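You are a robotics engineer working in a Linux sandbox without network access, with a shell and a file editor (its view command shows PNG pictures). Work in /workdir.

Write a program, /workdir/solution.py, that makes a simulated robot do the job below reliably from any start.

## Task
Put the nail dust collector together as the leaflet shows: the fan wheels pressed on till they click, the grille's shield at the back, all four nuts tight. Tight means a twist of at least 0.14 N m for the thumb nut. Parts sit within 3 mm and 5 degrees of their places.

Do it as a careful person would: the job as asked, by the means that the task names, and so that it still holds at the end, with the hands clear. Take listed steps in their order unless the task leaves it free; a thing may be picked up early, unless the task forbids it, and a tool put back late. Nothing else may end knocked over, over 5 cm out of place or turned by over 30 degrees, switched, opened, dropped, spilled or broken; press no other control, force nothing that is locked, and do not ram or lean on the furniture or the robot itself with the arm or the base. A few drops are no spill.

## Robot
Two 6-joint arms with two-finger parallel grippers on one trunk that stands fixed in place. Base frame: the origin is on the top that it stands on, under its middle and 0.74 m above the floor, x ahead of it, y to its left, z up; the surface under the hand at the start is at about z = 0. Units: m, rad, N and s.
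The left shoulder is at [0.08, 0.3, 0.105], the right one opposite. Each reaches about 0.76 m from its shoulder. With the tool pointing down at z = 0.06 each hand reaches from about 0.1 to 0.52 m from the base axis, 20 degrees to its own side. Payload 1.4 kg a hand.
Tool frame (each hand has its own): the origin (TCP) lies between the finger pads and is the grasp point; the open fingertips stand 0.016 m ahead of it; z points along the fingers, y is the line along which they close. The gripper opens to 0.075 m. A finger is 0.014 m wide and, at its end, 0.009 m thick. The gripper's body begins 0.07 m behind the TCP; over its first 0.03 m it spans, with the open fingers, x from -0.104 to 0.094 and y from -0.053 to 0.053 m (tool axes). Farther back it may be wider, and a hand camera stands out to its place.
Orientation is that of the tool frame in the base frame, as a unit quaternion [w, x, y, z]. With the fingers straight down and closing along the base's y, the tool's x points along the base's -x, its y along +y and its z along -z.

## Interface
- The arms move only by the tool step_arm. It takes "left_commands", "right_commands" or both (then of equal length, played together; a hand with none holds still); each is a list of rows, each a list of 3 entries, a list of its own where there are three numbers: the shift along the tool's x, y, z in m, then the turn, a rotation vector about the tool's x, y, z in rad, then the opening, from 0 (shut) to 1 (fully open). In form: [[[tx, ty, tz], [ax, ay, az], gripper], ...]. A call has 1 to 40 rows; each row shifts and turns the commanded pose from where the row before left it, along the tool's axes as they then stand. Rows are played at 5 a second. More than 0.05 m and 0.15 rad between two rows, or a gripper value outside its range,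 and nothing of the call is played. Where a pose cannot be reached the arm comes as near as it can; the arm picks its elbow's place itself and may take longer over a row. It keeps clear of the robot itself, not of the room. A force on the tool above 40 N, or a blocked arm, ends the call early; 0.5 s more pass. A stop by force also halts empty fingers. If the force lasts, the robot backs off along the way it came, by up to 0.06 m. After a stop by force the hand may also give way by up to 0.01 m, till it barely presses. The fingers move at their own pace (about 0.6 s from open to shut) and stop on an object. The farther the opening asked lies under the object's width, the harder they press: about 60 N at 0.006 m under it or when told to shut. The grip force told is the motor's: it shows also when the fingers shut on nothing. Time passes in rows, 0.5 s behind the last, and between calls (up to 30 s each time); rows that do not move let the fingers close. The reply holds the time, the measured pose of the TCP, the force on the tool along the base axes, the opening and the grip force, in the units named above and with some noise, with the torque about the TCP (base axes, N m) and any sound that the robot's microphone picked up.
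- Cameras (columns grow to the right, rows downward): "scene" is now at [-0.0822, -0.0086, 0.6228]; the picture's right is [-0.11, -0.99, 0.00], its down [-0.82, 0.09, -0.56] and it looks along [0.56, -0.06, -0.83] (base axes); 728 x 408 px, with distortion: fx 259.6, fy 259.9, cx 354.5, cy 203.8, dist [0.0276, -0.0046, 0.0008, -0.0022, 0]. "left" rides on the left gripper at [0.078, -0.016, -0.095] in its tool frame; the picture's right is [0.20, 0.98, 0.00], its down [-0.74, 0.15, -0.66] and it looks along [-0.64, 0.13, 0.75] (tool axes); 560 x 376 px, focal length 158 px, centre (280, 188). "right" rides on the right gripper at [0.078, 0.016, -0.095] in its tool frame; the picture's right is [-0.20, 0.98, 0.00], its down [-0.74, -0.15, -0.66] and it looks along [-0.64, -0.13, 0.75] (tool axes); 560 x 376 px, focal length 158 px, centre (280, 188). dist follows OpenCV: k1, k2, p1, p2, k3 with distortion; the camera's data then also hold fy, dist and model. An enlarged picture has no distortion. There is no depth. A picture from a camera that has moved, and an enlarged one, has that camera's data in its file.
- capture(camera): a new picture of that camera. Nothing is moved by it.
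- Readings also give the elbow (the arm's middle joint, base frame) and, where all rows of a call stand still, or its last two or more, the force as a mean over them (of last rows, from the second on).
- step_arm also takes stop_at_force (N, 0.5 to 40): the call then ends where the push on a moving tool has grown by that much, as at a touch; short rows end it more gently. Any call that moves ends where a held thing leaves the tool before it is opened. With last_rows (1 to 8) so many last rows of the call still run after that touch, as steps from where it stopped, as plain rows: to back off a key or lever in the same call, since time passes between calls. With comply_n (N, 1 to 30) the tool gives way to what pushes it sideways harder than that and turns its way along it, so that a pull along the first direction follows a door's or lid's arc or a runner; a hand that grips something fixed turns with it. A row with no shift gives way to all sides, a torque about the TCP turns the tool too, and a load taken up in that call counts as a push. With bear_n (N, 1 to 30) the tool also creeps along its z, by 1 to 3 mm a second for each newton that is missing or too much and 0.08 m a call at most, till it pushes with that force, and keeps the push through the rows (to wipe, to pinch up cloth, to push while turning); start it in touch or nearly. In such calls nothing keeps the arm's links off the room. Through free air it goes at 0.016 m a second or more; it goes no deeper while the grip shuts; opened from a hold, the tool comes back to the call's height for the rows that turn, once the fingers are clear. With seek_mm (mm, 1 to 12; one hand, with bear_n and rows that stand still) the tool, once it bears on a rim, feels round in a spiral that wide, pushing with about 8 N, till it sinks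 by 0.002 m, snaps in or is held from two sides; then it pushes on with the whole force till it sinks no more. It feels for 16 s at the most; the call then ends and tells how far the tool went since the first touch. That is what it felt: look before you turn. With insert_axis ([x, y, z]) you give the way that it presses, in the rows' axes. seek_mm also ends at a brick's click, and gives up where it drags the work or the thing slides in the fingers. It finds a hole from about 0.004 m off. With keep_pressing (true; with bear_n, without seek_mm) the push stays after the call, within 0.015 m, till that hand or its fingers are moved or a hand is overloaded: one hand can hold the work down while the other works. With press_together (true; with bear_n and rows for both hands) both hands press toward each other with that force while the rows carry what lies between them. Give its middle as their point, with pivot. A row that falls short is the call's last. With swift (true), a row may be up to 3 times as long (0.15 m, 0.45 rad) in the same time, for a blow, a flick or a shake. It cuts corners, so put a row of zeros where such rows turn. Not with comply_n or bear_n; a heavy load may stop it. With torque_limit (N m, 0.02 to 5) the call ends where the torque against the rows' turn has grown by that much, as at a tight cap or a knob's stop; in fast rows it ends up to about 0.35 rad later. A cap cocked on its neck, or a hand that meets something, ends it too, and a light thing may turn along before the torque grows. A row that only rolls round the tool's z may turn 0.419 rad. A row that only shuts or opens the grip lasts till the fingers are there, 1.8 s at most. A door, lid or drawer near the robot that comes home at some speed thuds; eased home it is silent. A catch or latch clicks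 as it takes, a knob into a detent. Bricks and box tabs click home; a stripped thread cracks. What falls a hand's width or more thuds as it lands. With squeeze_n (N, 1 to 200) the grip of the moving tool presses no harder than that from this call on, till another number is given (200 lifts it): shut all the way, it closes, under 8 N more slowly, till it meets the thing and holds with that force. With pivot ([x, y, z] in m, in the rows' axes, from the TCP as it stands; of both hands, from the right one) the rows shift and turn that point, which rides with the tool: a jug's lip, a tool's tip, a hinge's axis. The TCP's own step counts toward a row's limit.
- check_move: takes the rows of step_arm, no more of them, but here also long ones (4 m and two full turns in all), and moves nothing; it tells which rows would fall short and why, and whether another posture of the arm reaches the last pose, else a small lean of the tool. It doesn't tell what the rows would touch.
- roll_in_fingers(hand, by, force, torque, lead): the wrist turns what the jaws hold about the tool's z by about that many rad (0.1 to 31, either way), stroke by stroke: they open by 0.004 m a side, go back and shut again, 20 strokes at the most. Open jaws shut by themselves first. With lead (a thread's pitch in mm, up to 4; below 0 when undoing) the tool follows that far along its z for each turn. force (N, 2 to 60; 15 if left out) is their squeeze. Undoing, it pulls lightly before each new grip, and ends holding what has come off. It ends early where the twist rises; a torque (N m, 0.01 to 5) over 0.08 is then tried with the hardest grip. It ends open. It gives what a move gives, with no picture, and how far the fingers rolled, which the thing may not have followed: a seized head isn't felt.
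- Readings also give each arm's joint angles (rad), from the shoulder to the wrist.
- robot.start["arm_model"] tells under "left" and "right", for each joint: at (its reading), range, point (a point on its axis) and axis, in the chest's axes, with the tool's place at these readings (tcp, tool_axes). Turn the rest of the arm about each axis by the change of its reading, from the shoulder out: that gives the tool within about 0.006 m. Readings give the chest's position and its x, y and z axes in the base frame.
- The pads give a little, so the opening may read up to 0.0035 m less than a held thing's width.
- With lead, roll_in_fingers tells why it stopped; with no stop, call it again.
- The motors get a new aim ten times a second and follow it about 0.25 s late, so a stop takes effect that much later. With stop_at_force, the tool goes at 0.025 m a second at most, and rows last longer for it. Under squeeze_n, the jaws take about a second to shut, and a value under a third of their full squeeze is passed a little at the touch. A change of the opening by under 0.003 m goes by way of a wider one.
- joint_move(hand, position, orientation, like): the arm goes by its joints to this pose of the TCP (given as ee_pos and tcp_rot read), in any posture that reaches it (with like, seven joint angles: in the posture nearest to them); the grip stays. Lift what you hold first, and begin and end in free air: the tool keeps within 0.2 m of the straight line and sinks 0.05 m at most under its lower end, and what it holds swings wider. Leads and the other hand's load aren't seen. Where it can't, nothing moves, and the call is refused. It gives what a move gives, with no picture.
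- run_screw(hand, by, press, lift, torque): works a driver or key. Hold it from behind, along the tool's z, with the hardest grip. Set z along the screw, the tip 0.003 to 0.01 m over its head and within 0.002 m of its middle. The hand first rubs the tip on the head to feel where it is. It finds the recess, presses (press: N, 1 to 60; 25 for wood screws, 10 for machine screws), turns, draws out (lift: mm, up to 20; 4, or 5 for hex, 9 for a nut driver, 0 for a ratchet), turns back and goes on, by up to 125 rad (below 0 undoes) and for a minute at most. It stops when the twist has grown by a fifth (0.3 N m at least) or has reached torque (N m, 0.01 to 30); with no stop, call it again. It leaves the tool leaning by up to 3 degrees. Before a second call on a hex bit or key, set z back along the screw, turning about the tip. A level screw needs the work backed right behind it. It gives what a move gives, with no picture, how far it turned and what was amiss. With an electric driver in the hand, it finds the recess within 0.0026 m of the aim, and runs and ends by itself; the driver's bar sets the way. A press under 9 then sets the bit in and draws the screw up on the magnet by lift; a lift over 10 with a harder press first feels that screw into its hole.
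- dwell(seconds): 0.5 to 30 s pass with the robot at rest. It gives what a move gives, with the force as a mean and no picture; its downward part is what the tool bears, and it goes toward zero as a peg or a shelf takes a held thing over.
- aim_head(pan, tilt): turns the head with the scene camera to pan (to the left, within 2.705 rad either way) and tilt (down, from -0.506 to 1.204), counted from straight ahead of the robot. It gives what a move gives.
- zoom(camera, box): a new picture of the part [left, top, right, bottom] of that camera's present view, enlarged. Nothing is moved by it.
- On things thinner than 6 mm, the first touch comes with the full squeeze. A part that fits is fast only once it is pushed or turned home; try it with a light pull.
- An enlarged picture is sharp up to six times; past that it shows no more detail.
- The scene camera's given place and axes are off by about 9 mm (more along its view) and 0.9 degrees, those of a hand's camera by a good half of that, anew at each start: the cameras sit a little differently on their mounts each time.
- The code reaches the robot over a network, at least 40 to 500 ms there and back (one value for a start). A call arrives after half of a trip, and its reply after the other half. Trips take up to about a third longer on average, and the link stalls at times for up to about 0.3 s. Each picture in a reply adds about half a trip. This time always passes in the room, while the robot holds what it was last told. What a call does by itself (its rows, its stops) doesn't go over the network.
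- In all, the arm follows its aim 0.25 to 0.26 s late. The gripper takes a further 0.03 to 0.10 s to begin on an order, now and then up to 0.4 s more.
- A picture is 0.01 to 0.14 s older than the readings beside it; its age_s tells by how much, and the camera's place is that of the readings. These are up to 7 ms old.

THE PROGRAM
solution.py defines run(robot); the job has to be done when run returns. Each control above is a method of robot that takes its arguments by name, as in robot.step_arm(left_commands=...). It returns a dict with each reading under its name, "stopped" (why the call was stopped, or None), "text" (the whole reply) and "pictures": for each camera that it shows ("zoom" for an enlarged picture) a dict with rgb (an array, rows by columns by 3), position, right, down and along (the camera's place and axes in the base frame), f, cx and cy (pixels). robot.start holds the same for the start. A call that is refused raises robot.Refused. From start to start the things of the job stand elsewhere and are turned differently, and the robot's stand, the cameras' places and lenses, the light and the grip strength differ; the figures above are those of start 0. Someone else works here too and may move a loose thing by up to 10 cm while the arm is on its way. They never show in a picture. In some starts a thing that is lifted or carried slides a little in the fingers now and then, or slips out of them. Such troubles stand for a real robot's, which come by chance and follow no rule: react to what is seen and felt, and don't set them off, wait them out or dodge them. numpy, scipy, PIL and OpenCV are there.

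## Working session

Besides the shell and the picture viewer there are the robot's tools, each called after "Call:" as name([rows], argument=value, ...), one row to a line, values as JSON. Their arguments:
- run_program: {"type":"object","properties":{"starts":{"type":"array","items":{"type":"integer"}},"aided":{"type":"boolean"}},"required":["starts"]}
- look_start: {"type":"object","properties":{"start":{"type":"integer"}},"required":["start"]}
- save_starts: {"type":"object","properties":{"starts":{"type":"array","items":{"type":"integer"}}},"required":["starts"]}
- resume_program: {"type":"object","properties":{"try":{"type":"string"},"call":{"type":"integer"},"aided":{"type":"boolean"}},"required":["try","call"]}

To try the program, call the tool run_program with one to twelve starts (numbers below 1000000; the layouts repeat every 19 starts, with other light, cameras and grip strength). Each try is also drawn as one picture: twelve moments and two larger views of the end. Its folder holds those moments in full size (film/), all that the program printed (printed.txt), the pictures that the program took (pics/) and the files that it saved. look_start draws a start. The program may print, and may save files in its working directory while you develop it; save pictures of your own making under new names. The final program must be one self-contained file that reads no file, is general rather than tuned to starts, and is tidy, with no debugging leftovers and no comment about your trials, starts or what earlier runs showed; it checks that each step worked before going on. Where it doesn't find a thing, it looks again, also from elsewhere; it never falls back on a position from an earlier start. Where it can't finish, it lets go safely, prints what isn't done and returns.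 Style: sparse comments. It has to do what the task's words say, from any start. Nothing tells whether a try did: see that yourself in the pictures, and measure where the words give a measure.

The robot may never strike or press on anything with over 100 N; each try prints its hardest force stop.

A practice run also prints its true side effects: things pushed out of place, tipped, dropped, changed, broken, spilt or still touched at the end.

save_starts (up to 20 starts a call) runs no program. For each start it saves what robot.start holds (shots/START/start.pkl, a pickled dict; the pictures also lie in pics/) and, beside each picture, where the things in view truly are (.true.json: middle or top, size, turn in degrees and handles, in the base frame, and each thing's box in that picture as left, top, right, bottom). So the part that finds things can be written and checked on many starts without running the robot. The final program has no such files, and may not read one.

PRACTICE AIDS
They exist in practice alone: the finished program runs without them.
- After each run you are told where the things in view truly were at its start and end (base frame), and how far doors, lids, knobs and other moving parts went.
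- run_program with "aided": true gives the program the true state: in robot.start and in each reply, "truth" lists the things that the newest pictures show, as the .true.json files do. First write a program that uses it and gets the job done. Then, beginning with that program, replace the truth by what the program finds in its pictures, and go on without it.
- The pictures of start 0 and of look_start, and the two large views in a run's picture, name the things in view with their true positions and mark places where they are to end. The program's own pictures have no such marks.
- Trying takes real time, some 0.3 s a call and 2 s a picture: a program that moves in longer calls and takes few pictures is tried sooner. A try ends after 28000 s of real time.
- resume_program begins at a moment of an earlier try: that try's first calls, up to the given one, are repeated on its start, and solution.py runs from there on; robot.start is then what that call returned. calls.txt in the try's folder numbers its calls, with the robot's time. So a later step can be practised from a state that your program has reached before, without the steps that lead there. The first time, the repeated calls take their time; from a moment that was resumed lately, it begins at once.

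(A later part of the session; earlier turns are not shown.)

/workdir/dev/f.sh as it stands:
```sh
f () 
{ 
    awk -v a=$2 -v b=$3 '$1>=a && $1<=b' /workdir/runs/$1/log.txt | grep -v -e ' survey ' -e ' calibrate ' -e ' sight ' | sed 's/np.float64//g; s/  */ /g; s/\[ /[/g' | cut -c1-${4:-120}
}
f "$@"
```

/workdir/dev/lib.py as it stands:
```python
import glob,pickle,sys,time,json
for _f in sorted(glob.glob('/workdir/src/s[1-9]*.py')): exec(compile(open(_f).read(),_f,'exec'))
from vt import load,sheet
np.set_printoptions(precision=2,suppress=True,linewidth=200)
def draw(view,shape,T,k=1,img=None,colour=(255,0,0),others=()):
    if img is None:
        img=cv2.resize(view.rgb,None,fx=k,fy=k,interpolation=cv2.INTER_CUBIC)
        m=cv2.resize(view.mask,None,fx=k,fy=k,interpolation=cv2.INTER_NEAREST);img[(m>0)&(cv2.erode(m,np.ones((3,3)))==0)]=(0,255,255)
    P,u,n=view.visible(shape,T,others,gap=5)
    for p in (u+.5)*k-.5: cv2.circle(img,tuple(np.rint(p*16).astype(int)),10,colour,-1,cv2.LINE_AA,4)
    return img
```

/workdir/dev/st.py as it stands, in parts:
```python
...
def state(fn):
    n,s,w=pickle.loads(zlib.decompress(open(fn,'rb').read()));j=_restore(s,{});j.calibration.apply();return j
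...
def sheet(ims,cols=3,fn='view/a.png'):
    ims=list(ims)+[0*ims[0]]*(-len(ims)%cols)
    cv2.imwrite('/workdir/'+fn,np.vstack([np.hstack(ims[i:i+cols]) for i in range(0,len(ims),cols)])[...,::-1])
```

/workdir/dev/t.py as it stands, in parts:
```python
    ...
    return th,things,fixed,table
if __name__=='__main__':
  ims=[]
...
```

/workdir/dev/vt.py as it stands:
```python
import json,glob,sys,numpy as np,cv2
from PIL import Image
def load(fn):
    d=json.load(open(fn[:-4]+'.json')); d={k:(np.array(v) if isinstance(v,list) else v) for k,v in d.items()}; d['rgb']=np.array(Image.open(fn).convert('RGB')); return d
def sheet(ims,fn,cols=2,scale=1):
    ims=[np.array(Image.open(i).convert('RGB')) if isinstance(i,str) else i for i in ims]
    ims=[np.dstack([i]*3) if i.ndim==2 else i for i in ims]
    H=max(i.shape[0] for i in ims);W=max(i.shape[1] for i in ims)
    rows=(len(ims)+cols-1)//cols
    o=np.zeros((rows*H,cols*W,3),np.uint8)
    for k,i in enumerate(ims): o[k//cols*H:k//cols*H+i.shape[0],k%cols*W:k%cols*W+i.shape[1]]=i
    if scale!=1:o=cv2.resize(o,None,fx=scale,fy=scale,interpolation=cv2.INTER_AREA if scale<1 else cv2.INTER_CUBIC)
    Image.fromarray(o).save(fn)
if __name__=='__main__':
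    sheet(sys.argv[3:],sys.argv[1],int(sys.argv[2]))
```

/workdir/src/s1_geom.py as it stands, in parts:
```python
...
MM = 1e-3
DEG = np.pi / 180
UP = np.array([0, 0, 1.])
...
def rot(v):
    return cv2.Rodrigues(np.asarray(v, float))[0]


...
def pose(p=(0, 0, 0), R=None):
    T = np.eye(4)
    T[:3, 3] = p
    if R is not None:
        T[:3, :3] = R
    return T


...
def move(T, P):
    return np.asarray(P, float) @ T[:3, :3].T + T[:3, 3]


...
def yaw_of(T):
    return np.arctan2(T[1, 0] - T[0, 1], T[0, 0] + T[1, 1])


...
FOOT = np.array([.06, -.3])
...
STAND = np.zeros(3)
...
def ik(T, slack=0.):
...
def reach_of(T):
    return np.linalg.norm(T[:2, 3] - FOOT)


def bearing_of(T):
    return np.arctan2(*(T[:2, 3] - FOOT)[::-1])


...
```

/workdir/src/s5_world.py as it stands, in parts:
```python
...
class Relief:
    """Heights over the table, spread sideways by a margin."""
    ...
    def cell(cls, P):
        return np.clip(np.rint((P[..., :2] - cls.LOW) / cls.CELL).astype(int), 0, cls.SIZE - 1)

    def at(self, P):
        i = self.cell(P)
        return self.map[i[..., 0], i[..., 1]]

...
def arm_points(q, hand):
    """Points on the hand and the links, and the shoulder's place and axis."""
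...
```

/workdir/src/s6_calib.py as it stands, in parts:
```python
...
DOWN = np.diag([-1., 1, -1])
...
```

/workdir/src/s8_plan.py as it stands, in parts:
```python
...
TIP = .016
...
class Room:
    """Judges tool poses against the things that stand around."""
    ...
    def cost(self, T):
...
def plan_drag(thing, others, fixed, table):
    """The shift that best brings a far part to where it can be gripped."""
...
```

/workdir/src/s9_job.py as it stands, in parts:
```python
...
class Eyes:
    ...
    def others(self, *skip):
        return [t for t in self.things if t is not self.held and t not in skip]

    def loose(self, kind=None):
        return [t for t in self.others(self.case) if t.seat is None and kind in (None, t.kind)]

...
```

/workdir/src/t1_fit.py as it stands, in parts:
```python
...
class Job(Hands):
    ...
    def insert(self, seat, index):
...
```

```bash
cd /workdir; cat dev/ed.py dev/t3.py; bash dev/f.sh 038_start10 490 540 200; cat runs/038_start10/printed.txt | head -40; ls runs/038_start10 | head -20
```

```text
import glob
def sub(fn,a,b,cnt=1):
    fn=glob.glob(f'/workdir/src/{fn}*.py')[0];s=open(fn).read();assert a in s,(fn,a);open(fn,'w').write(s.replace(a,b,cnt))
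def between(fn,a,b,new):
    fn=glob.glob(f'/workdir/src/{fn}*.py')[0];s=open(fn).read();i=s.index(a);j=s.index(b,i+1) if b else len(s);open(fn,'w').write(s[:i]+new+s[j:])
from lib import *
from lay import *
from t import world
ims=[]
for s in range(19):
    th,things,fixed,table=world(s);t0=time.time()
    table=cv2.convexHull(np.vstack([table,np.float32([[.1,.2],[-.08,.0],[-.08,-.3]])]))[:,0]
    case=[t for t in things if t.kind=='case'][0];others=[t for t in things if t is not case]
    room=Room(others,fixed,.03);H=ranked_holds('case',case.T,room);ok=None
    for cost,T,clash in case_places(case,others,fixed,table):
        r2=Room([t for t in others if t not in clash],fixed,.03)
        if any(r2.cost(T@G)<np.inf for c,G in H): ok=1;break
    out=[s,ok,len(H),round(cost,1),round(reach_of(T),2),round(bearing_of(T)/DEG),len(clash)]
    im=drawlay(th,str(s));cv2.polylines(im,[np.array([px(p) for p in footprint(case.shape,T)])],True,(255,0,0),1,cv2.LINE_AA,4)
    for t in sorted(clash,key=lambda t:-t.shape.half[0]):
        o=[u for u in things if u is not t];H=ranked_holds(t.kind,t.T,Room(o,fixed,width_of(t.kind)+.02));P=free_places(t,o,fixed,table,[footprint(case.shape,T,.02)])
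        if not H or not P: out.append(f'NO {t.kind} {len(H)} {len(P)}');continue
        cv2.line(im,px(t.T[:2,3]),px(P[0][1][:2,3]),(255,0,255),1,cv2.LINE_AA,4);t.T=P[0][1]
    case.T=T
    for t in list(others):
        if t.kind in('motor','wheel'):
            o=[u for u in things if u is not t];H=ranked_holds(t.kind,t.T,Room(o,fixed,width_of(t.kind)+.02));things.remove(t)
            if not H or H[0][0]>2.5:out.append((t.kind,H and round(float(H[0][0]),1)))
    for k in('guard','filter','grille','nut','rest'):
      for t in sorted([t for t in things if t.kind==k],key=lambda t:reach_of(t.T)):
        o=[u for u in things if u is not t];H=ranked_holds(t.kind,t.T,Room(o,fixed,width_of(t.kind)+.02),32)
        if not H:
            c,d=plan_drag(t,o,fixed,table);cv2.line(im,px(t.T[:2,3]),px(t.T[:2,3]+d[:2]),(0,0,0),1,cv2.LINE_AA,4);t.T=pose(d)@t.T
            cv2.polylines(im,[np.array([px(p) for p in footprint(t.shape,t.T)])],True,COL[k],1,cv2.LINE_AA,4);H=ranked_holds(t.kind,t.T,Room(o,fixed,width_of(t.kind)+.02),32);out.append(f'drag{c:.1f}')
        if k!='nut' or not H or H[0][0]>1.5:out.append(f'{k}:{H[0][0] if H else -1:.1f}')
        things.remove(t)
    print(*out,round(time.time()-t0,1));ims.append(im)
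sheet(ims,'view/a.png',5)
496 893s click 4 snap 
497 895s CHECKPOINT 4 
497 895s bring guard inf [((15.1), None), ((17.1), 'grille'), ((13.5), 'filter')] [0. 0.2 -0. ] 
497 895s bring filter inf [((1.6), None)] [-0.1 0.1 -0. ] 
500 905s measure filter 0.64 [-2.7 -0.7 -0.5 0.6 0.8 -0.4] #102
502 909s pressed [-1.7 4.9 -4.8] 
503 914s dragged [-92.3 105.2 -0. ] [-94. 102.9 -0. ] 
506 916s measure filter 0.7 [-0.1 0.8 0.7 0.5 -0.2 0.9] #103
506 916s stow filter 2.1 [512.8 -384. ] [426.7 -250.4] 
509 921s measure filter 0.74 [-0.6 2.4 -0.2 0.1 -0.3 -0.2] #104
514 930s at grasp filter 1.5 [-0. -2. 3.8 -0.3 -0.1 -0.1] [0.4 -0.9 0.7 -0.3 0.4 0.3] 
515 931s grip 4.6 49.4 [0.1 -0. 3.5 -0. -0.1 -0. ] 
519 938s put [3.3 -0.1 -0.6 -0.4 -0.4 0.8] 
522 942s bring guard inf [((9.5), None), ((11.5), 'grille')] [0. 0.2 -0. ] 
522 942s TROUBLE the guard is out of reach 
534 954s measure case 0.74 [-1.9 0.7 0. 0. -0. 0.1] #105
534 954s bring guard inf [((9.5), None), ((11.6), 'grille')] [0. 0.3 -0. ] 
534 954s TROUBLE the guard is out of reach 
Trying again: the guard is out of reach
Trying again: the guard is out of reach
Trying again: the guard is out of reach
Trying again: the guard is out of reach
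Trying again: the guard is out of reach
Not done: guard 1, filter 1, filter 2, grille 1, nut 1, nut 2, nut 3, nut 4, rest 1
calls.txt
film
film.png
log.pkl
log.txt
o001.jpg
o002.jpg
o003.jpg
o004.jpg
o005.jpg
o006.jpg
o007.jpg
o008.jpg
o009.jpg
o010.jpg
o011.jpg
o012.jpg
o013.jpg
o014.jpg
o015.jpg
```

```bash
cd /workdir; python3 - <<'E'
import glob,re,numpy as np
for r in sorted(glob.glob('runs/038*')):
    kind=None;prev=''
    out=[]
    for l in open(r+'/log.txt'):
        w=l.split()
        if len(w)<4: continue
        if w[2]=='at': kind=w[4]; k=0
        if w[2]=='held' and float(w[4])>.4:
            x=np.array([float(v) for v in re.findall(r'-?\d+\.?\d*',l[l.index('['):l.index(']')])])
            if (np.abs(x[:3]).max()>(4.5 if k==0 else 2.5) or np.abs(x[3:]).max()>(4 if k==0 else 3)) and kind!='motor': out.append(f'{w[0]}:{kind}#{k} {x.round().astype(int).tolist()}')
            k+=1
        if 'left the tool' in l and w[2]=='STOPPED': out.append(f'{w[0]}:{kind} LEFT')
    print(r[14:],'; '.join(out))
E
```

```text
0 956:nut LEFT
1 
10 
13 
16 380:wheel#1 [-3, 0, -1, 0, 14, 0]
3 
4 
5 841:filter#0 [5, 0, 0, -1, 1, 0]
6 1705:nut LEFT; 1714:nut LEFT; 2018:rest LEFT
7 
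8 362:filter#1 [3, 0, -3, 0, -1, 0]; 750:nut LEFT; 775:nut LEFT
9 
```

View /workdir/runs/038_start10/film.png

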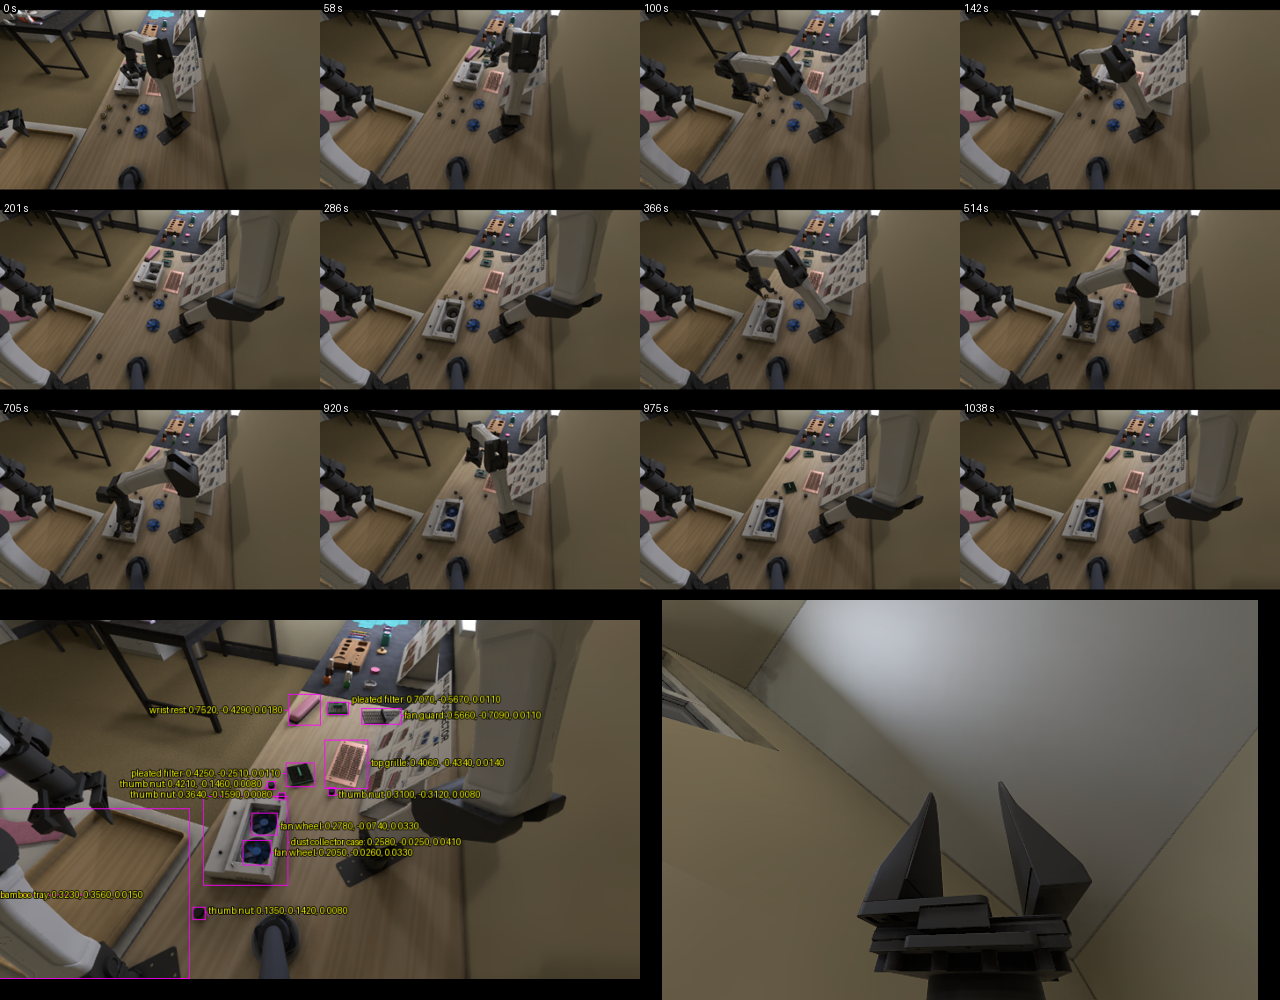

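```bash
cd /workdir; cat dev/lay.py dev/t.py dev/lib.py; ls runs/038_start10/state*; cat > dev/t21.py <<'E'
import os,sys; os.chdir('/workdir'); sys.path.insert(0,'dev')
from st import *
def top(j,title='',extra=()):
    m=Relief(j.others(),j.fixed).map
    im=cv2.applyColorMap((np.clip(m/.12,0,1)**.5*255).astype(np.uint8),cv2.COLORMAP_VIRIDIS)
    cv2.polylines(im,[Relief.cell(j.table)[:,::-1].astype(np.int32)],True,(255,255,255),1)
    for r in (.3,.4,.5,.6,.7): cv2.circle(im,Relief.cell(FOOT)[::-1].tolist(),int(r/Relief.CELL),(120,120,120),1)
    for P,c in extra:
        for p in P: cv2.circle(im,Relief.cell(p)[::-1].tolist(),1,c,-1)
    im=np.ascontiguousarray(im[::-1,::-1][20:560,80:720]);cv2.putText(im,title,(5,20),0,.6,(255,255,255),1);return im[...,::-1]
if __name__=='__main__':
    ims=[]
    for f in sys.argv[1:]:
        j=state(sorted(glob.glob(f'runs/{f}/state*.z'),key=lambda x:int(x.split('state')[1][:-2]))[-1]);ims.append(top(j,f))
        print(f,STAND,[(t.kind,(t.T[:2,3]/MM).round().tolist(),round(yaw_of(t.T)/DEG)) for t in j.loose()+[j.leaflet]])
    sheet(ims,min(3,len(ims)))
E
python3 dev/t21.py 038_start10 038_start13 038_start16
```

```text
import json,glob,numpy as np,cv2
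def layout(s):
    th=[]
    for f in glob.glob(f'shots/{s}/pics/*.true.json'):
        for t in json.load(open(f))['things']:
            if not any(np.allclose(t['centre'],u['centre']) and t['name']==u['name'] for u in th): th.append(t)
    return th
COL={'case':(120,120,120),'motor':(200,160,0),'wheel':(0,80,255),'nut':(0,0,0),'guard':(60,60,90),'filter':(0,170,90),'grille':(210,110,70),'rest':(255,120,180),'leaflet':(200,200,200)}
def canvas():
    return np.full((340,380,3),255,np.uint8)
def px(p): return (int((p[0]+.1)*400*16),int((.15-p[1])*380*16*400/380))
def drawlay(th,title):
    im=canvas()
    for r in (.2,.3,.42,.5,.7): cv2.circle(im,px((.06,-.3)),int(r*400*16),(230,230,230) if r!=.42 else (255,190,190),1,cv2.LINE_AA,4)
    cv2.line(im,px((0.2,.203)),px((1,-.597)),(0,0,0),1,cv2.LINE_AA,4);cv2.circle(im,px((.06,-.3)),16*20,(0,0,0),1,cv2.LINE_AA,4);cv2.circle(im,px((0,0)),16*12,(0,0,0),1,cv2.LINE_AA,4)
    for t in th:
        k=t['name'].split()[-1];c=COL.get(k,(220,220,160));a=np.radians(t['yaw']);R=np.array([[np.cos(a),-np.sin(a)],[np.sin(a),np.cos(a)]]);ce=np.array(t['centre'][:2]);s=np.array(t['size'][:2])/2
        if k in('motor','wheel','nut'): cv2.circle(im,px(ce),int(s[0]*400*16),c,-1,cv2.LINE_AA,4);continue
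        cv2.polylines(im,[np.array([px(ce+R@(s*d)) for d in ((1,1),(1,-1),(-1,-1),(-1,1))])],True,c,2,cv2.LINE_AA,4)
        if k=='case':
            for x in(-.098,.098):
                for y in(-.0065,.0655):cv2.circle(im,px(ce+R@[x,y]),32,(255,0,0),-1,cv2.LINE_AA,4)
        if k=='grille':cv2.line(im,px(ce+R@[-.045,.045]),px(ce+R@[.045,.045]),c,3,cv2.LINE_AA,4)
        if k in('guard','filter'):cv2.line(im,px(ce+R@[0,-.025]),px(ce+R@[0,.025]),c,2,cv2.LINE_AA,4)
    cv2.putText(im,title,(330,25),0,.7,(0,0,0),2);cv2.rectangle(im,(0,0),(379,339),(0,0,0));return im
if __name__=='__main__':
    from vt import sheet
    sheet([drawlay(layout(s),str(s)) for s in range(19)],'view/a.png',5)
from lib import *
from lay import *
def world(s):
    th=layout(s);things=[Thing(t['name'].split()[-1],flat(*t['centre'][:2],t['yaw']*DEG)) for t in th if t['name'].split()[-1] in SHAPES]
    fixed=robot_relief()
    for t in th:
        if t['name'].endswith('leaflet'):
            T=flat(*t['centre'][:2],t['yaw']*DEG);w,d=np.array(t['size'][:2])/2
            for y in np.linspace(-d,d,30):
                P=Relief.cell(move(T,[(-w,y,0),(w,y,0),(w,d,0),(-w,d,0)]))[:,::-1].astype(np.int32);m=np.zeros_like(fixed);cv2.fillConvexPoly(m,P,float(min(.27,.02+(y+d)*1.7)));fixed=np.maximum(fixed,m)
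    table=cv2.convexHull(np.vstack([footprint(t.shape,t.T,.005) for t in things]+[np.float32([[-.03,.03],[-.03,-.3]])]))[:,0]
    return th,things,fixed,table
if __name__=='__main__':
  ims=[]
  for s in range(19):
    th,things,fixed,table=world(s);t0=time.time()
    case=[t for t in things if t.kind=='case'][0];others=[t for t in things if t is not case]
    room=Room(others,fixed,.03);H=ranked_holds(case,room,range(-40,41,8));ok=None
    for cost,T,clash in case_places(case,others,fixed,table):
        r2=Room([t for t in others if t not in clash],fixed,.03)
        if any(r2.cost(T@G,.04)<np.inf for c,G in H): ok=1;break
    out=[s,ok,len(H),round(cost,1),round(reach_of(T),2),round(bearing_of(T)/DEG),[t.kind for t in clash]]
    im=drawlay(th,str(s));cv2.polylines(im,[np.array([px(p) for p in footprint(case.shape,T)])],True,(255,0,0),1,cv2.LINE_AA,4)
    for t in clash:
        o=[u for u in things if u is not t];H=ranked_holds(t,Room(o,fixed,width_of(t.kind)+.02),range(-32,33,8));P=free_places(t,o,fixed,table,[footprint(case.shape,T,.03)])
        if not H or not P: out.append(f'NO {t.kind} {len(H)} {len(P)}');continue
        cv2.line(im,px(t.T[:2,3]),px(P[0][1][:2,3]),(255,0,255),1,cv2.LINE_AA,4);t.T=P[0][1]
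    case.T=T
    for t in list(others):
        if t.kind in('motor','wheel'):
            o=[u for u in things if u is not t];H=ranked_holds(t,Room(o,fixed,width_of(t.kind)+.02),range(-32,33,8));things.remove(t)
            if not H or H[0][0]>2.5:out.append((t.kind,H and round(float(H[0][0]),1)))
    for k in('guard','filter','rest'):
      for t in sorted([t for t in things if t.kind==k],key=lambda t:reach_of(t.T)):
        o=[u for u in things if u is not t];H=ranked_holds(t,Room(o,fixed,width_of(t.kind)+.02),range(-40,41,8));P=free_places(t,o,fixed,table)
        out.append(f'{k}:{H[0][0] if H else -1:.1f}/{len(P)}');things.remove(t)
        if k=='rest':continue
        if P:cv2.polylines(im,[np.array([px(p) for p in footprint(t.shape,P[0][1])])],True,COL[k],1,cv2.LINE_AA,4)
    print(*out,round(time.time()-t0,1));ims.append(im)
  sheet(ims,'view/a.png',5)
import glob,pickle,sys,time,json
for _f in sorted(glob.glob('/workdir/src/s[1-9]*.py')): exec(compile(open(_f).read(),_f,'exec'))
from vt import load,sheet
np.set_printoptions(precision=2,suppress=True,linewidth=200)
def draw(view,shape,T,k=1,img=None,colour=(255,0,0),others=()):
    if img is None:
        img=cv2.resize(view.rgb,None,fx=k,fy=k,interpolation=cv2.INTER_CUBIC)
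        m=cv2.resize(view.mask,None,fx=k,fy=k,interpolation=cv2.INTER_NEAREST);img[(m>0)&(cv2.erode(m,np.ones((3,3)))==0)]=(0,255,255)
    P,u,n=view.visible(shape,T,others,gap=5)
    for p in (u+.5)*k-.5: cv2.circle(img,tuple(np.rint(p*16).astype(int)),10,colour,-1,cv2.LINE_AA,4)
    return img
runs/038_start10/state144.z
runs/038_start10/state173.z
runs/038_start10/state408.z
runs/038_start10/state449.z
runs/038_start10/state497.z
038_start10 [ 0.01 -0.   -0.01] [('grille', [408.0, -436.0], 134), ('rest', [754.0, -432.0], 123), ('guard', [564.0, -709.0], 65), ('filter', [605.0, -485.0], 137), ('filter', [706.0, -567.0], 154), ('nut', [419.0, -147.0], 0), ('nut', [364.0, -160.0], 0), ('nut', [310.0, -313.0], 0), ('nut', [134.0, 140.0], 0), ('leaflet', [284.0, -570.0], 134)]
038_start13 [ 0.   -0.01 -0.  ] [('grille', [372.0, -446.0], 136), ('rest', [771.0, -435.0], 126), ('guard', [555.0, -624.0], 156), ('filter', [643.0, -517.0], 34), ('filter', [738.0, -581.0], 119), ('wheel', [133.0, -189.0], 0), ('wheel', [198.0, -294.0], 0), ('nut', [469.0, -163.0], 0), ('nut', [198.0, -107.0], 0), ('nut', [172.0, 97.0], 0), ('nut', [383.0, -195.0], 0), ('leaflet', [220.0, -567.0], 133)]
038_start16 [ 0.01  0.   -0.  ] [('grille', [396.0, -467.0], 122), ('rest', [733.0, -402.0], 140), ('guard', [513.0, -748.0], 96), ('filter', [632.0, -511.0], 153), ('wheel', [117.0, -184.0], 0), ('wheel', [187.0, -298.0], 0), ('nut', [330.0, -264.0], 0), ('nut', [398.0, -120.0], 0), ('nut', [444.0, -60.0], 0), ('nut', [153.0, -111.0], 0), ('leaflet', [233.0, -573.0], 133)]
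```

View /workdir/view/a.png

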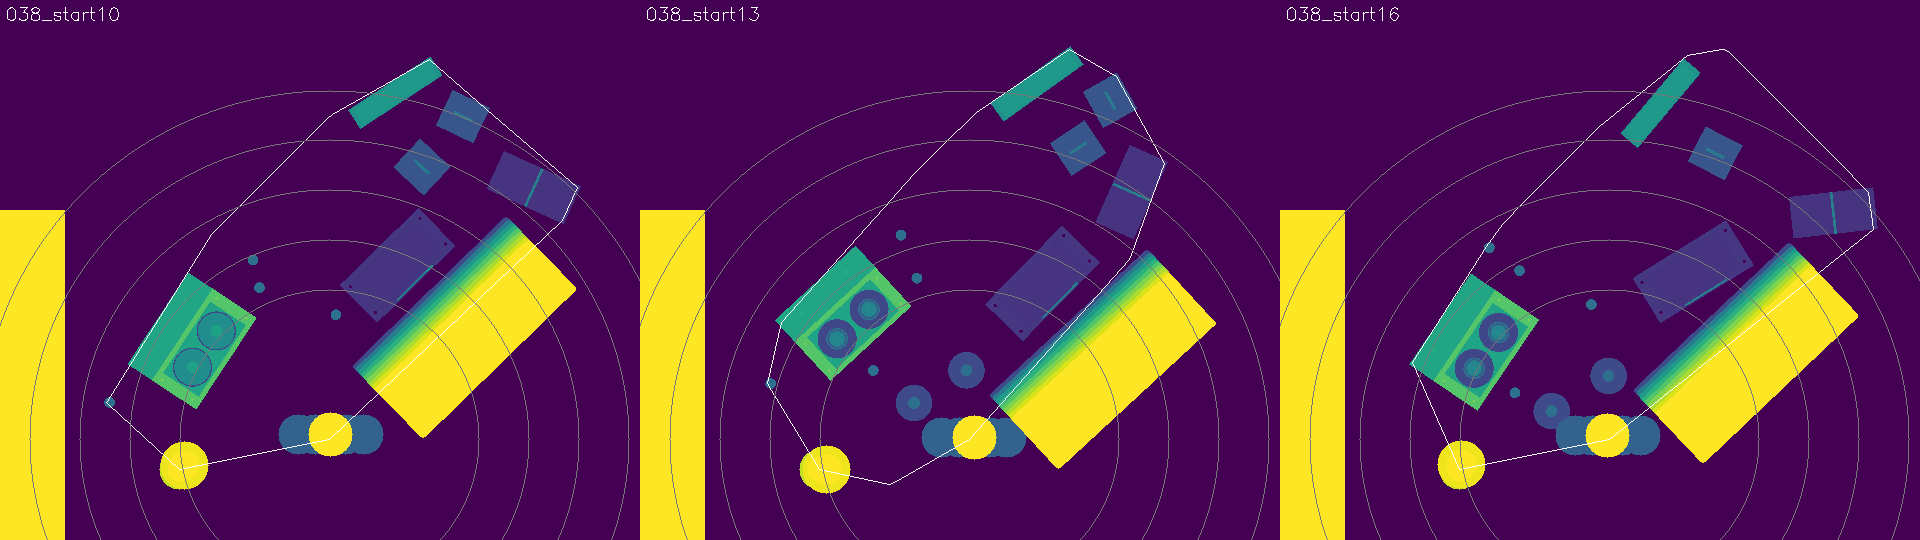

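```bash
cd /workdir; cat > dev/t22.py <<'E'
import os,sys; os.chdir('/workdir'); sys.path.insert(0,'dev')
from st import *
for f in ('038_start10/state497','038_start16/state'):
    fn=sorted(glob.glob(f'runs/{f}*.z'),key=lambda x:int(x.split('state')[1][:-2]))[-1];j=state(fn)
    g=j.loose('guard')[0];j.things=[t for t in j.things if not(t.kind=='filter' and reach_of(t.T)<.63)]
    c,step=plan_drag(g,j.others(g),j.fixed,j.table);print(f,c,step)
    room=Room(j.others(g),j.fixed,0);facing=rot([0,0,bearing_of(g.T)])
    for point in np.array([(75,20,3),(60,0,3)])*MM:
      touch=move(g.T,point);print(touch,np.hypot(*(touch[:2]-FOOT)))
      for roll in (1.5,-1.5,0):
        o=[]
        for tilt in np.arange(20,70,5)*DEG:
            R = facing @ rot([0, -tilt, 0]) @ DOWN @ rot([0, 0, roll])
            T = pose(touch + (.001 + .009 * np.sin(tilt)) * UP - R[:, 2] * TIP, R)
            o.append(tuple(round(float(room.cost(X)),1) if ik(X) is not None else 'ik' for X in (T,pose(step)@T)))
        print(roll,o)
E
python3 dev/t22.py; python3 dev/lay.py
```

```text
038_start10/state497 9.474150345806851 [ 0.04  0.24 -0.  ]
[ 0.58 -0.63  0.  ] 0.6142504877602696
1.5 [('ik', 'ik'), (inf, 'ik'), (inf, 'ik'), (inf, 2.2), (inf, 2.1), (inf, 1.9), (inf, 1.6), (inf, 1.3), (inf, 1.0), (inf, inf)]
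-1.5 [('ik', 1.2), (inf, 0.2), (inf, 0.1), (inf, 0.1), (inf, 0.1), (inf, 0.1), (inf, 0.1), (inf, 0.2), (inf, 0.2), (inf, inf)]
0 [('ik', 'ik'), ('ik', 0.4), ('ik', 0.1), (inf, 0.1), (inf, 0.1), (inf, 0.1), (inf, inf), (inf, inf), (inf, inf), (inf, inf)]
[ 0.59 -0.65  0.  ] 0.6362988547436461
1.5 [('ik', 1.9), ('ik', 1.9), (inf, 1.9), (inf, 1.8), (inf, 1.6), (inf, 1.4), (inf, 1.2), (inf, 1.0), (inf, 0.7), (inf, inf)]
-1.5 [('ik', 'ik'), ('ik', 0.6), (inf, 0.1), (inf, 0.1), (inf, 0.1), (inf, 0.1), (inf, 0.2), (inf, 0.2), (inf, 0.2), (inf, inf)]
0 [('ik', 'ik'), ('ik', 2.0), ('ik', 0.2), ('ik', 0.1), (inf, 0.1), (inf, 0.1), (inf, inf), (inf, inf), (inf, inf), (inf, inf)]
038_start16/state 8.011925412650598 [ 0.1   0.22 -0.  ]
[ 0.48 -0.68  0.  ] 0.5669391038884791
1.5 [(inf, 1.9), (inf, 1.9), (inf, 1.8), (inf, 1.8), (inf, 1.6), (inf, 1.4), (inf, 1.2), (inf, 1.0), (inf, 0.7), (inf, inf)]
-1.5 [(inf, 0.3), (inf, 0.1), (inf, 0.1), (inf, 0.1), (inf, 0.1), (inf, 0.1), (inf, 0.1), (inf, 0.2), (inf, 0.2), (inf, inf)]
0 [('ik', 0.9), (inf, 0.1), (inf, 0.1), (inf, 0.1), (inf, 0.1), (inf, 0.1), (inf, inf), (inf, inf), (inf, inf), (inf, inf)]
[ 0.51 -0.69  0.  ] 0.5914952788048039
1.5 [(inf, 1.8), (inf, 1.8), (inf, 1.7), (inf, 1.6), (inf, 1.5), (inf, 1.3), (inf, 1.1), (inf, 0.9), (inf, 0.7), (inf, inf)]
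-1.5 [(inf, 'ik'), (inf, 0.4), (inf, 0.1), (inf, 0.1), (inf, 0.1), (inf, 0.1), (inf, 0.2), (inf, 0.2), (inf, 0.2), (inf, inf)]
0 [('ik', 'ik'), ('ik', 1.2), (inf, 0.1), (inf, 0.1), (inf, 0.1), (inf, 0.1), (inf, inf), (inf, inf), (inf, inf), (inf, inf)]
```

View /workdir/view/a.png

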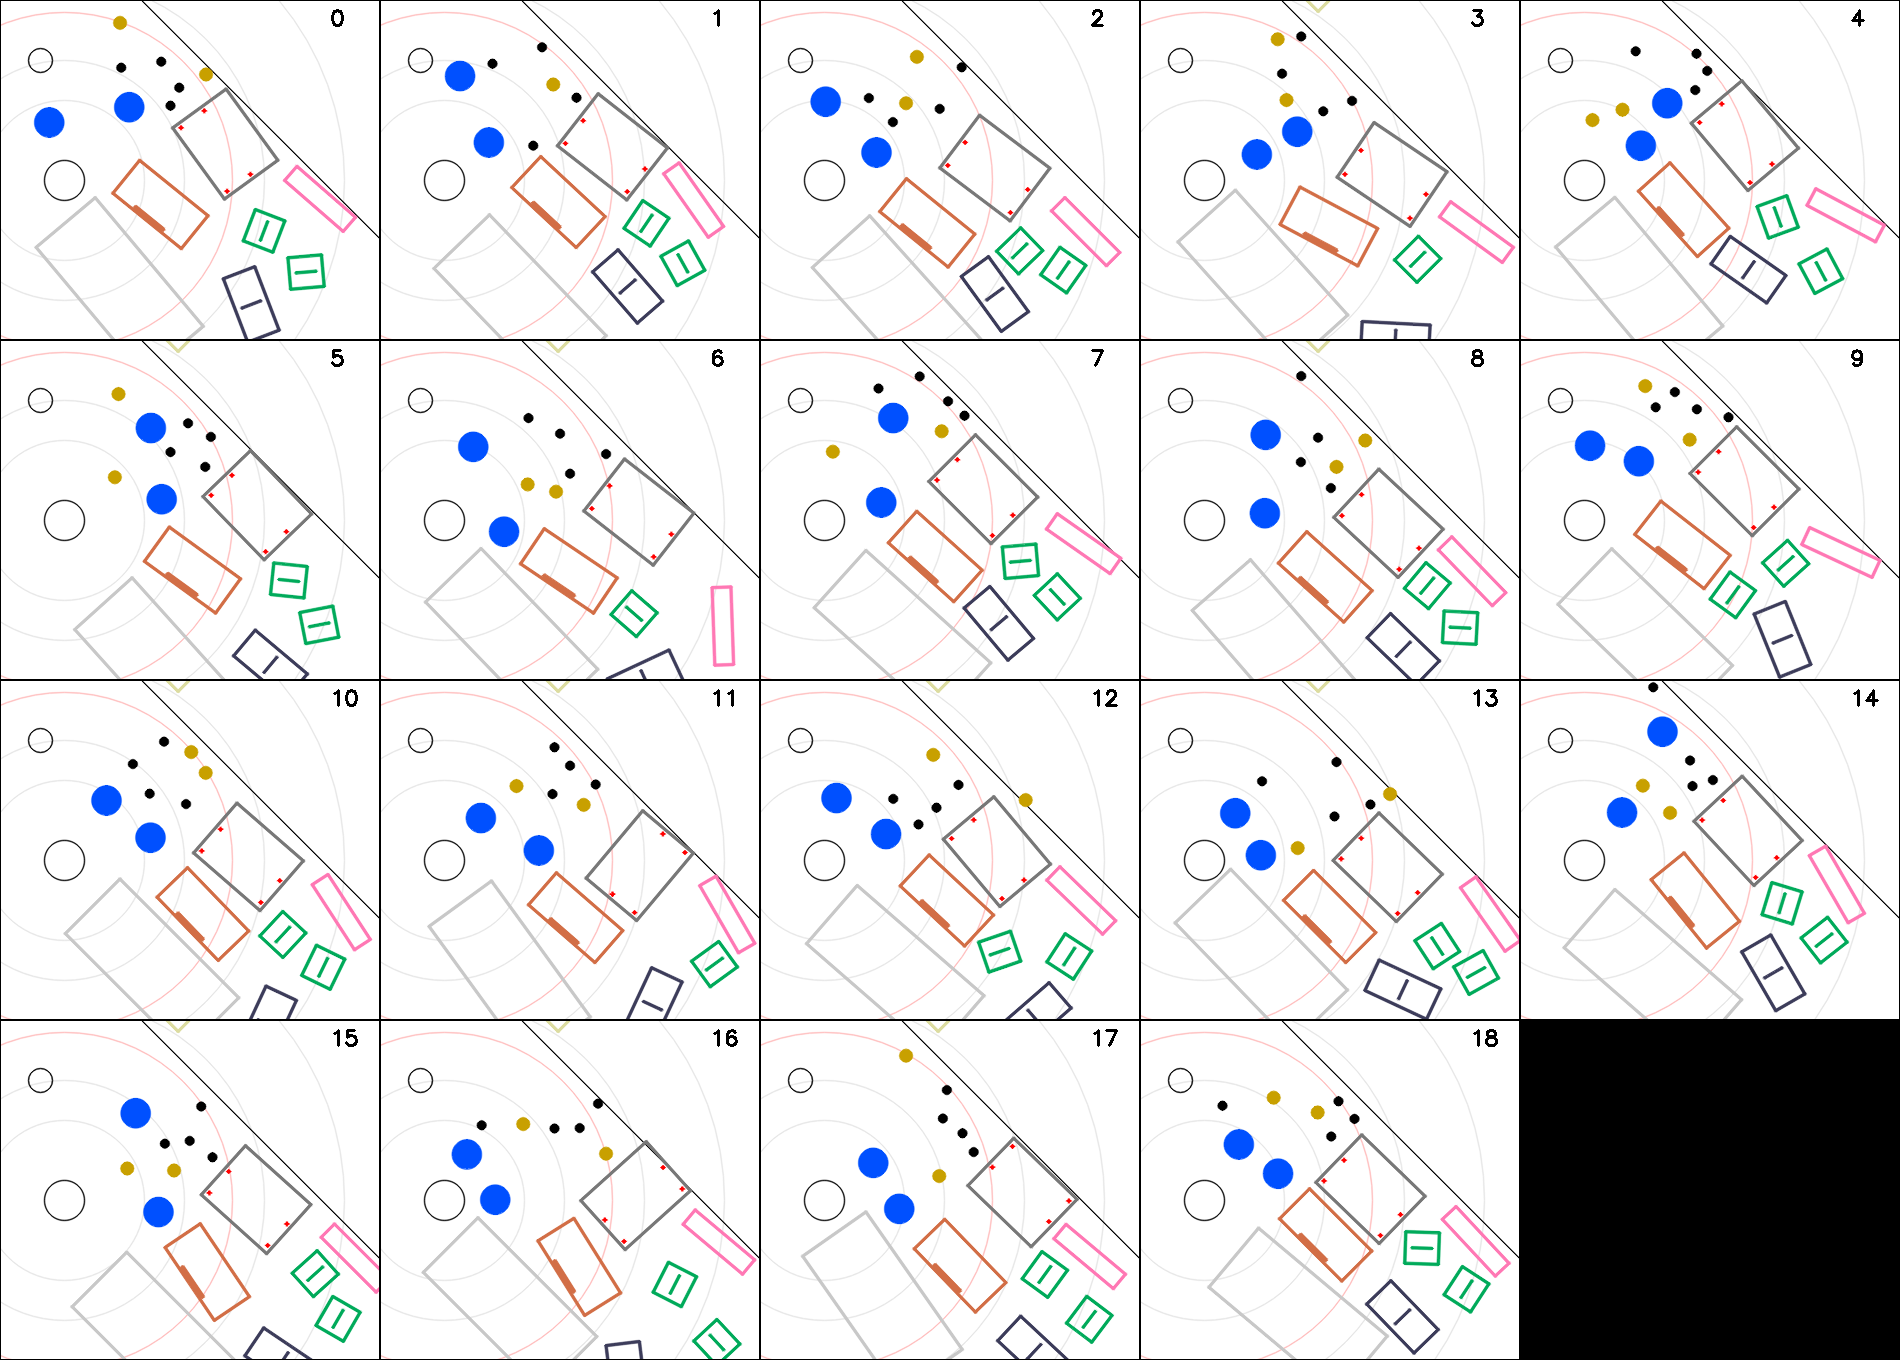

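```bash
cd /workdir; cat > dev/t22.py <<'E'
import os,sys; os.chdir('/workdir'); sys.path.insert(0,'dev')
from st import *
from t21 import top
ims=[]
for f in ('038_start10/state497','038_start16/state'):
    fn=sorted(glob.glob(f'runs/{f}*.z'),key=lambda x:int(x.split('state')[1][:-2]))[-1];j=state(fn)
    g=j.loose('guard')[0];j.things=[t for t in j.things if not(t.kind=='filter' and reach_of(t.T)<.63)]
    room=Room(j.others(g),j.fixed,0);facing=rot([0,0,bearing_of(g.T)])
    touch=move(g.T,[.06,0,.003]);tilt=40*DEG
    R = facing @ rot([0, -tilt, 0]) @ DOWN @ rot([0, 0, -1.5])
    T = pose(touch + (.001 + .009 * np.sin(tilt)) * UP - R[:, 2] * TIP, R)
    P=arm_points(ik(T),room.hand)[0];c=P[:,2]-.08 * np.maximum(np.linalg.norm(P - T[:3, 3], axis=1) - .04, 0)-room.tight.at(P)
    print(ik(T),len(room.hand),np.flatnonzero(c<0),P[c<0],c[c<0]*1000)
    ims.append(top(j,f,[(P,(255,255,255)),(P[c<0],(0,0,255))]))
    print([t for t in json.load(open(glob.glob(f'shots/{f[9:11]}/pics/*scene*.true.json')[0]))['things'] if 'leaflet' in t['name']], j.leaflet.T[:2,3])
sheet(ims,2)
E
sed -i 's/^from st import \*/from st import *\nsheet0=sheet/' dev/t21.py; python3 dev/t22.py
```

```text
[-0.49  0.89  1.14  0.42  1.69 -1.35] 426 [414 416 417 426] [[ 0.48 -0.69  0.08]
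 [ 0.45 -0.66  0.06]
 [ 0.44 -0.65  0.09]
 [ 0.16 -0.4   0.15]] [ -1.56 -42.12 -16.57 -27.86]
[{'name': 'dust collector leaflet', 'centre': [0.279, -0.563, 0.133], 'size': [0.42, 0.193, 0.265], 'yaw': 135.0, 'tilt': 0, 'foot_top_z': [0.0, 0.265], 'box': [392, 58, 461, 234]}] [ 0.28 -0.57]
[-0.63  0.73  1.46  0.27  1.67 -1.38] 426 [408 410 411 412 413 414 415 416 417] [[ 0.41 -0.65  0.06]
 [ 0.41 -0.69  0.09]
 [ 0.39 -0.68  0.11]
 [ 0.39 -0.67  0.06]
 [ 0.37 -0.65  0.09]
 [ 0.39 -0.71  0.08]
 [ 0.37 -0.69  0.11]
 [ 0.37 -0.69  0.06]
 [ 0.35 -0.67  0.09]] [  -8.36  -27.92   -2.71  -54.05  -28.74  -74.06  -48.57 -100.12  -74.57]
[{'name': 'dust collector leaflet', 'centre': [0.224, -0.56, 0.133], 'size': [0.42, 0.193, 0.265], 'yaw': 135.0, 'tilt': 0, 'foot_top_z': [0.0, 0.265], 'box': [365, 38, 444, 209]}] [ 0.23 -0.57]
```

View /workdir/view/a.png

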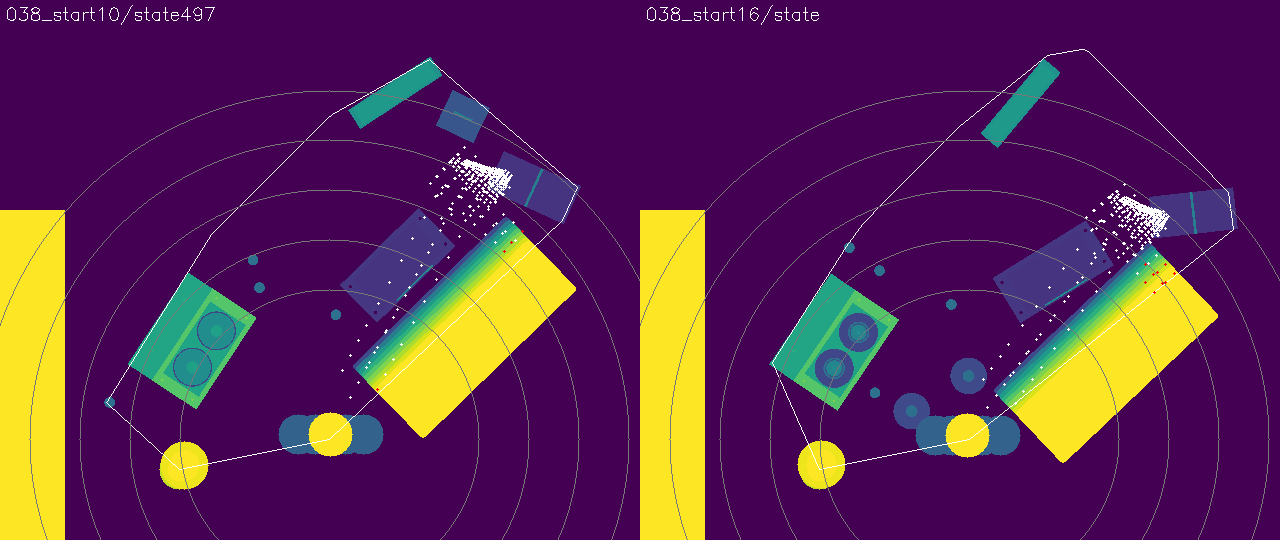

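```bash
cd /workdir; bash dev/f.sh 038_start6 1195 1262 150; python3 - <<'E'
import pickle,re,glob,collections
L,V=pickle.load(open('runs/038_start6/log.pkl','rb'))
for n,name,k,r in L:
    if 1215<=n<=1243 and name=='step_arm':
        print(n,len(k['right_commands']),r['right_ee_pos'],r['text'].split('\n')[0][:230])
c=collections.Counter()
for f in glob.glob('runs/038*/log.pkl'):
    for n,name,k,r in pickle.load(open(f,'rb'))[0]:
        if name in('step_arm','joint_move'):
            for line in r['text'].split('\n'):
                if not re.match(r'(left|right|clock|chest|head)',line): c[re.sub(r'-?\d+\.?\d*','#',line)[:260]]+=1
for a,b in c.most_common(25): print(b,a)
E
```

```text
1196 2291s measure filter 0.72 [0. 1.1 -1.3 0.7 0.4 -0.3] #287
1201 2301s at grasp filter 1.1 [-0.3 0.1 -0.9 -0.2 -0. -0. ] [0.6 -0.5 0.2 -0.4 0.4 0.5] 
1202 2303s grip 4.3 53.3 [-0.6 -0. -0.6 -0. -0.1 -0. ] 
1206 2311s put [2.8 3.1 -1.1 0.3 -0.4 0.6] 
1209 2315s bring guard inf [((5.6), None), ((7.6), 'grille'), ((9.6), 'filter')] [-0. 0.1 -0. ] 
1212 2324s measure guard 0.61 [-0.2 -0.2 2.4 0.6 -0.4 0.2] #288
1214 2328s pressed [-0.7 6.2 -9.2] 
1215 2333s dragged [-3.6 140. -0. ] [2.2 139. -0. ] 
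1218 2336s measure guard 0.65 [3.6 -4.1 -2.7 -1. -0.4 -0.4] #289
1218 2336s bring guard 4.8 [((3.5), None)] [-0.1 0. -0. ] 
1221 2341s measure guard 0.61 [-2.6 -1.6 -7.8 -0.3 1. 0.6] #290
1223 2346s pressed [3.1 2.2 3.5] 
1224 2349s dragged [-59.5 7.6 -0. ] [-56.2 4.3 -0. ] 
1227 2352s measure guard 0.77 [5.5 -2.3 -5.4 -0.2 -0.3 0.2] #291
1227 2352s fetch guard [513.8 -558.5] [] 
1227 2352s stow guard 8.2 [513.8 -558.5] [229.1 -213.4] 
1230 2360s measure guard 0.87 [-3.3 -3.4 -0.9 -0.1 0.5 -0.2] #292
1235 2370s at grasp guard 0.5 [2.3 -1. 2.4 -0. 0.5 -0.3] [0.6 -0.4 -0.1 -0.4 0.6 0.6] 
1236 2371s grip 4.6 53.1 [1.9 -0. 2.5 0. 0.5 -0. ] 
1240 2385s put [-24.4 -4.2 65.6 -7.2 1.8 -13.9] 
1242 2388s HEARD heard: thud 
1243 2389s fetch guard [250.5 -225.9] [(1.0), (2.0)] 
1246 2393s measure guard 0.64 [-16.7 6.4 -6.6 -0.3 3.1 -12.3] #293
1246 2393s fetch guard [255.2 -243.1] [(0.0), (1.0), (2.0)] 
1249 2398s measure guard 0.83 [-2.8 1.2 -1.5 0.1 0.4 -0.1] #294
1258 2416s fetch guard [255.2 -246.2] [(0.0), (1.0), (1.8)] 
1261 2420s measure guard 0.87 [-0.3 0.4 -1.1 -0.2 -0.6 0.6] #295
1215 19 [0.5829, -0.5299, 0.0118] clock: 2332.6
1216 2 [0.585, -0.5322, 0.0146] clock: 2333.9
1217 4 [0.5816, -0.5302, 0.0447] clock: 2335.6
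1219 3 [0.5319, -0.562, 0.0567] clock: 2339.7
1220 2 [0.5298, -0.5678, 0.058] clock: 2341.0
1222 6 [0.5288, -0.5723, 0.0189] clock: 2343.8
1223 4 [0.5285, -0.5713, 0.0167] clock: 2345.5
1224 11 [0.4723, -0.5667, 0.0137] clock: 2348.6
1225 2 [0.4763, -0.5684, 0.0169] clock: 2350.1
1226 4 [0.4727, -0.565, 0.049] clock: 2351.8
1228 16 [0.5195, -0.544, 0.0685] clock: 2358.7
1229 2 [0.5179, -0.548, 0.0688] clock: 2359.9
1231 1 [0.5204, -0.5507, 0.0526] clock: 2361.7
1232 6 [0.5166, -0.559, 0.0422] clock: 2363.8
1233 6 [0.5147, -0.5574, 0.0356] clock: 2365.9
1234 6 [0.5149, -0.5572, 0.0387] clock: 2368.0
1235 4 [0.5116, -0.5559, 0.0186] clock: 2369.7
1236 1 [0.5118, -0.5562, 0.0188] clock: 2370.9
1237 4 [0.5104, -0.5556, 0.0436] clock: 2372.6
1238 27 [0.2444, -0.2323, 0.0822] clock: 2382.7
1239 2 [0.2445, -0.2326, 0.0822] clock: 2384.0
1240 4 [0.2445, -0.2326, 0.0821] clock: 2385.1
1241 2 [0.2502, -0.2509, 0.1441] clock: 2386.3
1242 1 [0.2502, -0.2506, 0.1455] clock: 2387.7
1243 4 [0.2484, -0.2531, 0.1811] clock: 2389.4
5641 stops so far: #, the hardest at # N
112 stopped in row # (right hand): the torque grew by the amount asked; the commanded pose is now the measured one
20 heard: snap
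10 stopped in row # (right hand): the force on the tool passed its limit at # N (the readings are from after the stop); the commanded pose is now the measured one
6 stopped in row # (right hand): the held thing left the tool; the commanded pose is now the measured one
1 heard: thud
1 stopped in row # (right hand): the arm was blocked (hand on something outside); the commanded pose is now the measured one
1 the right upper arm leant on something, up to # N
```

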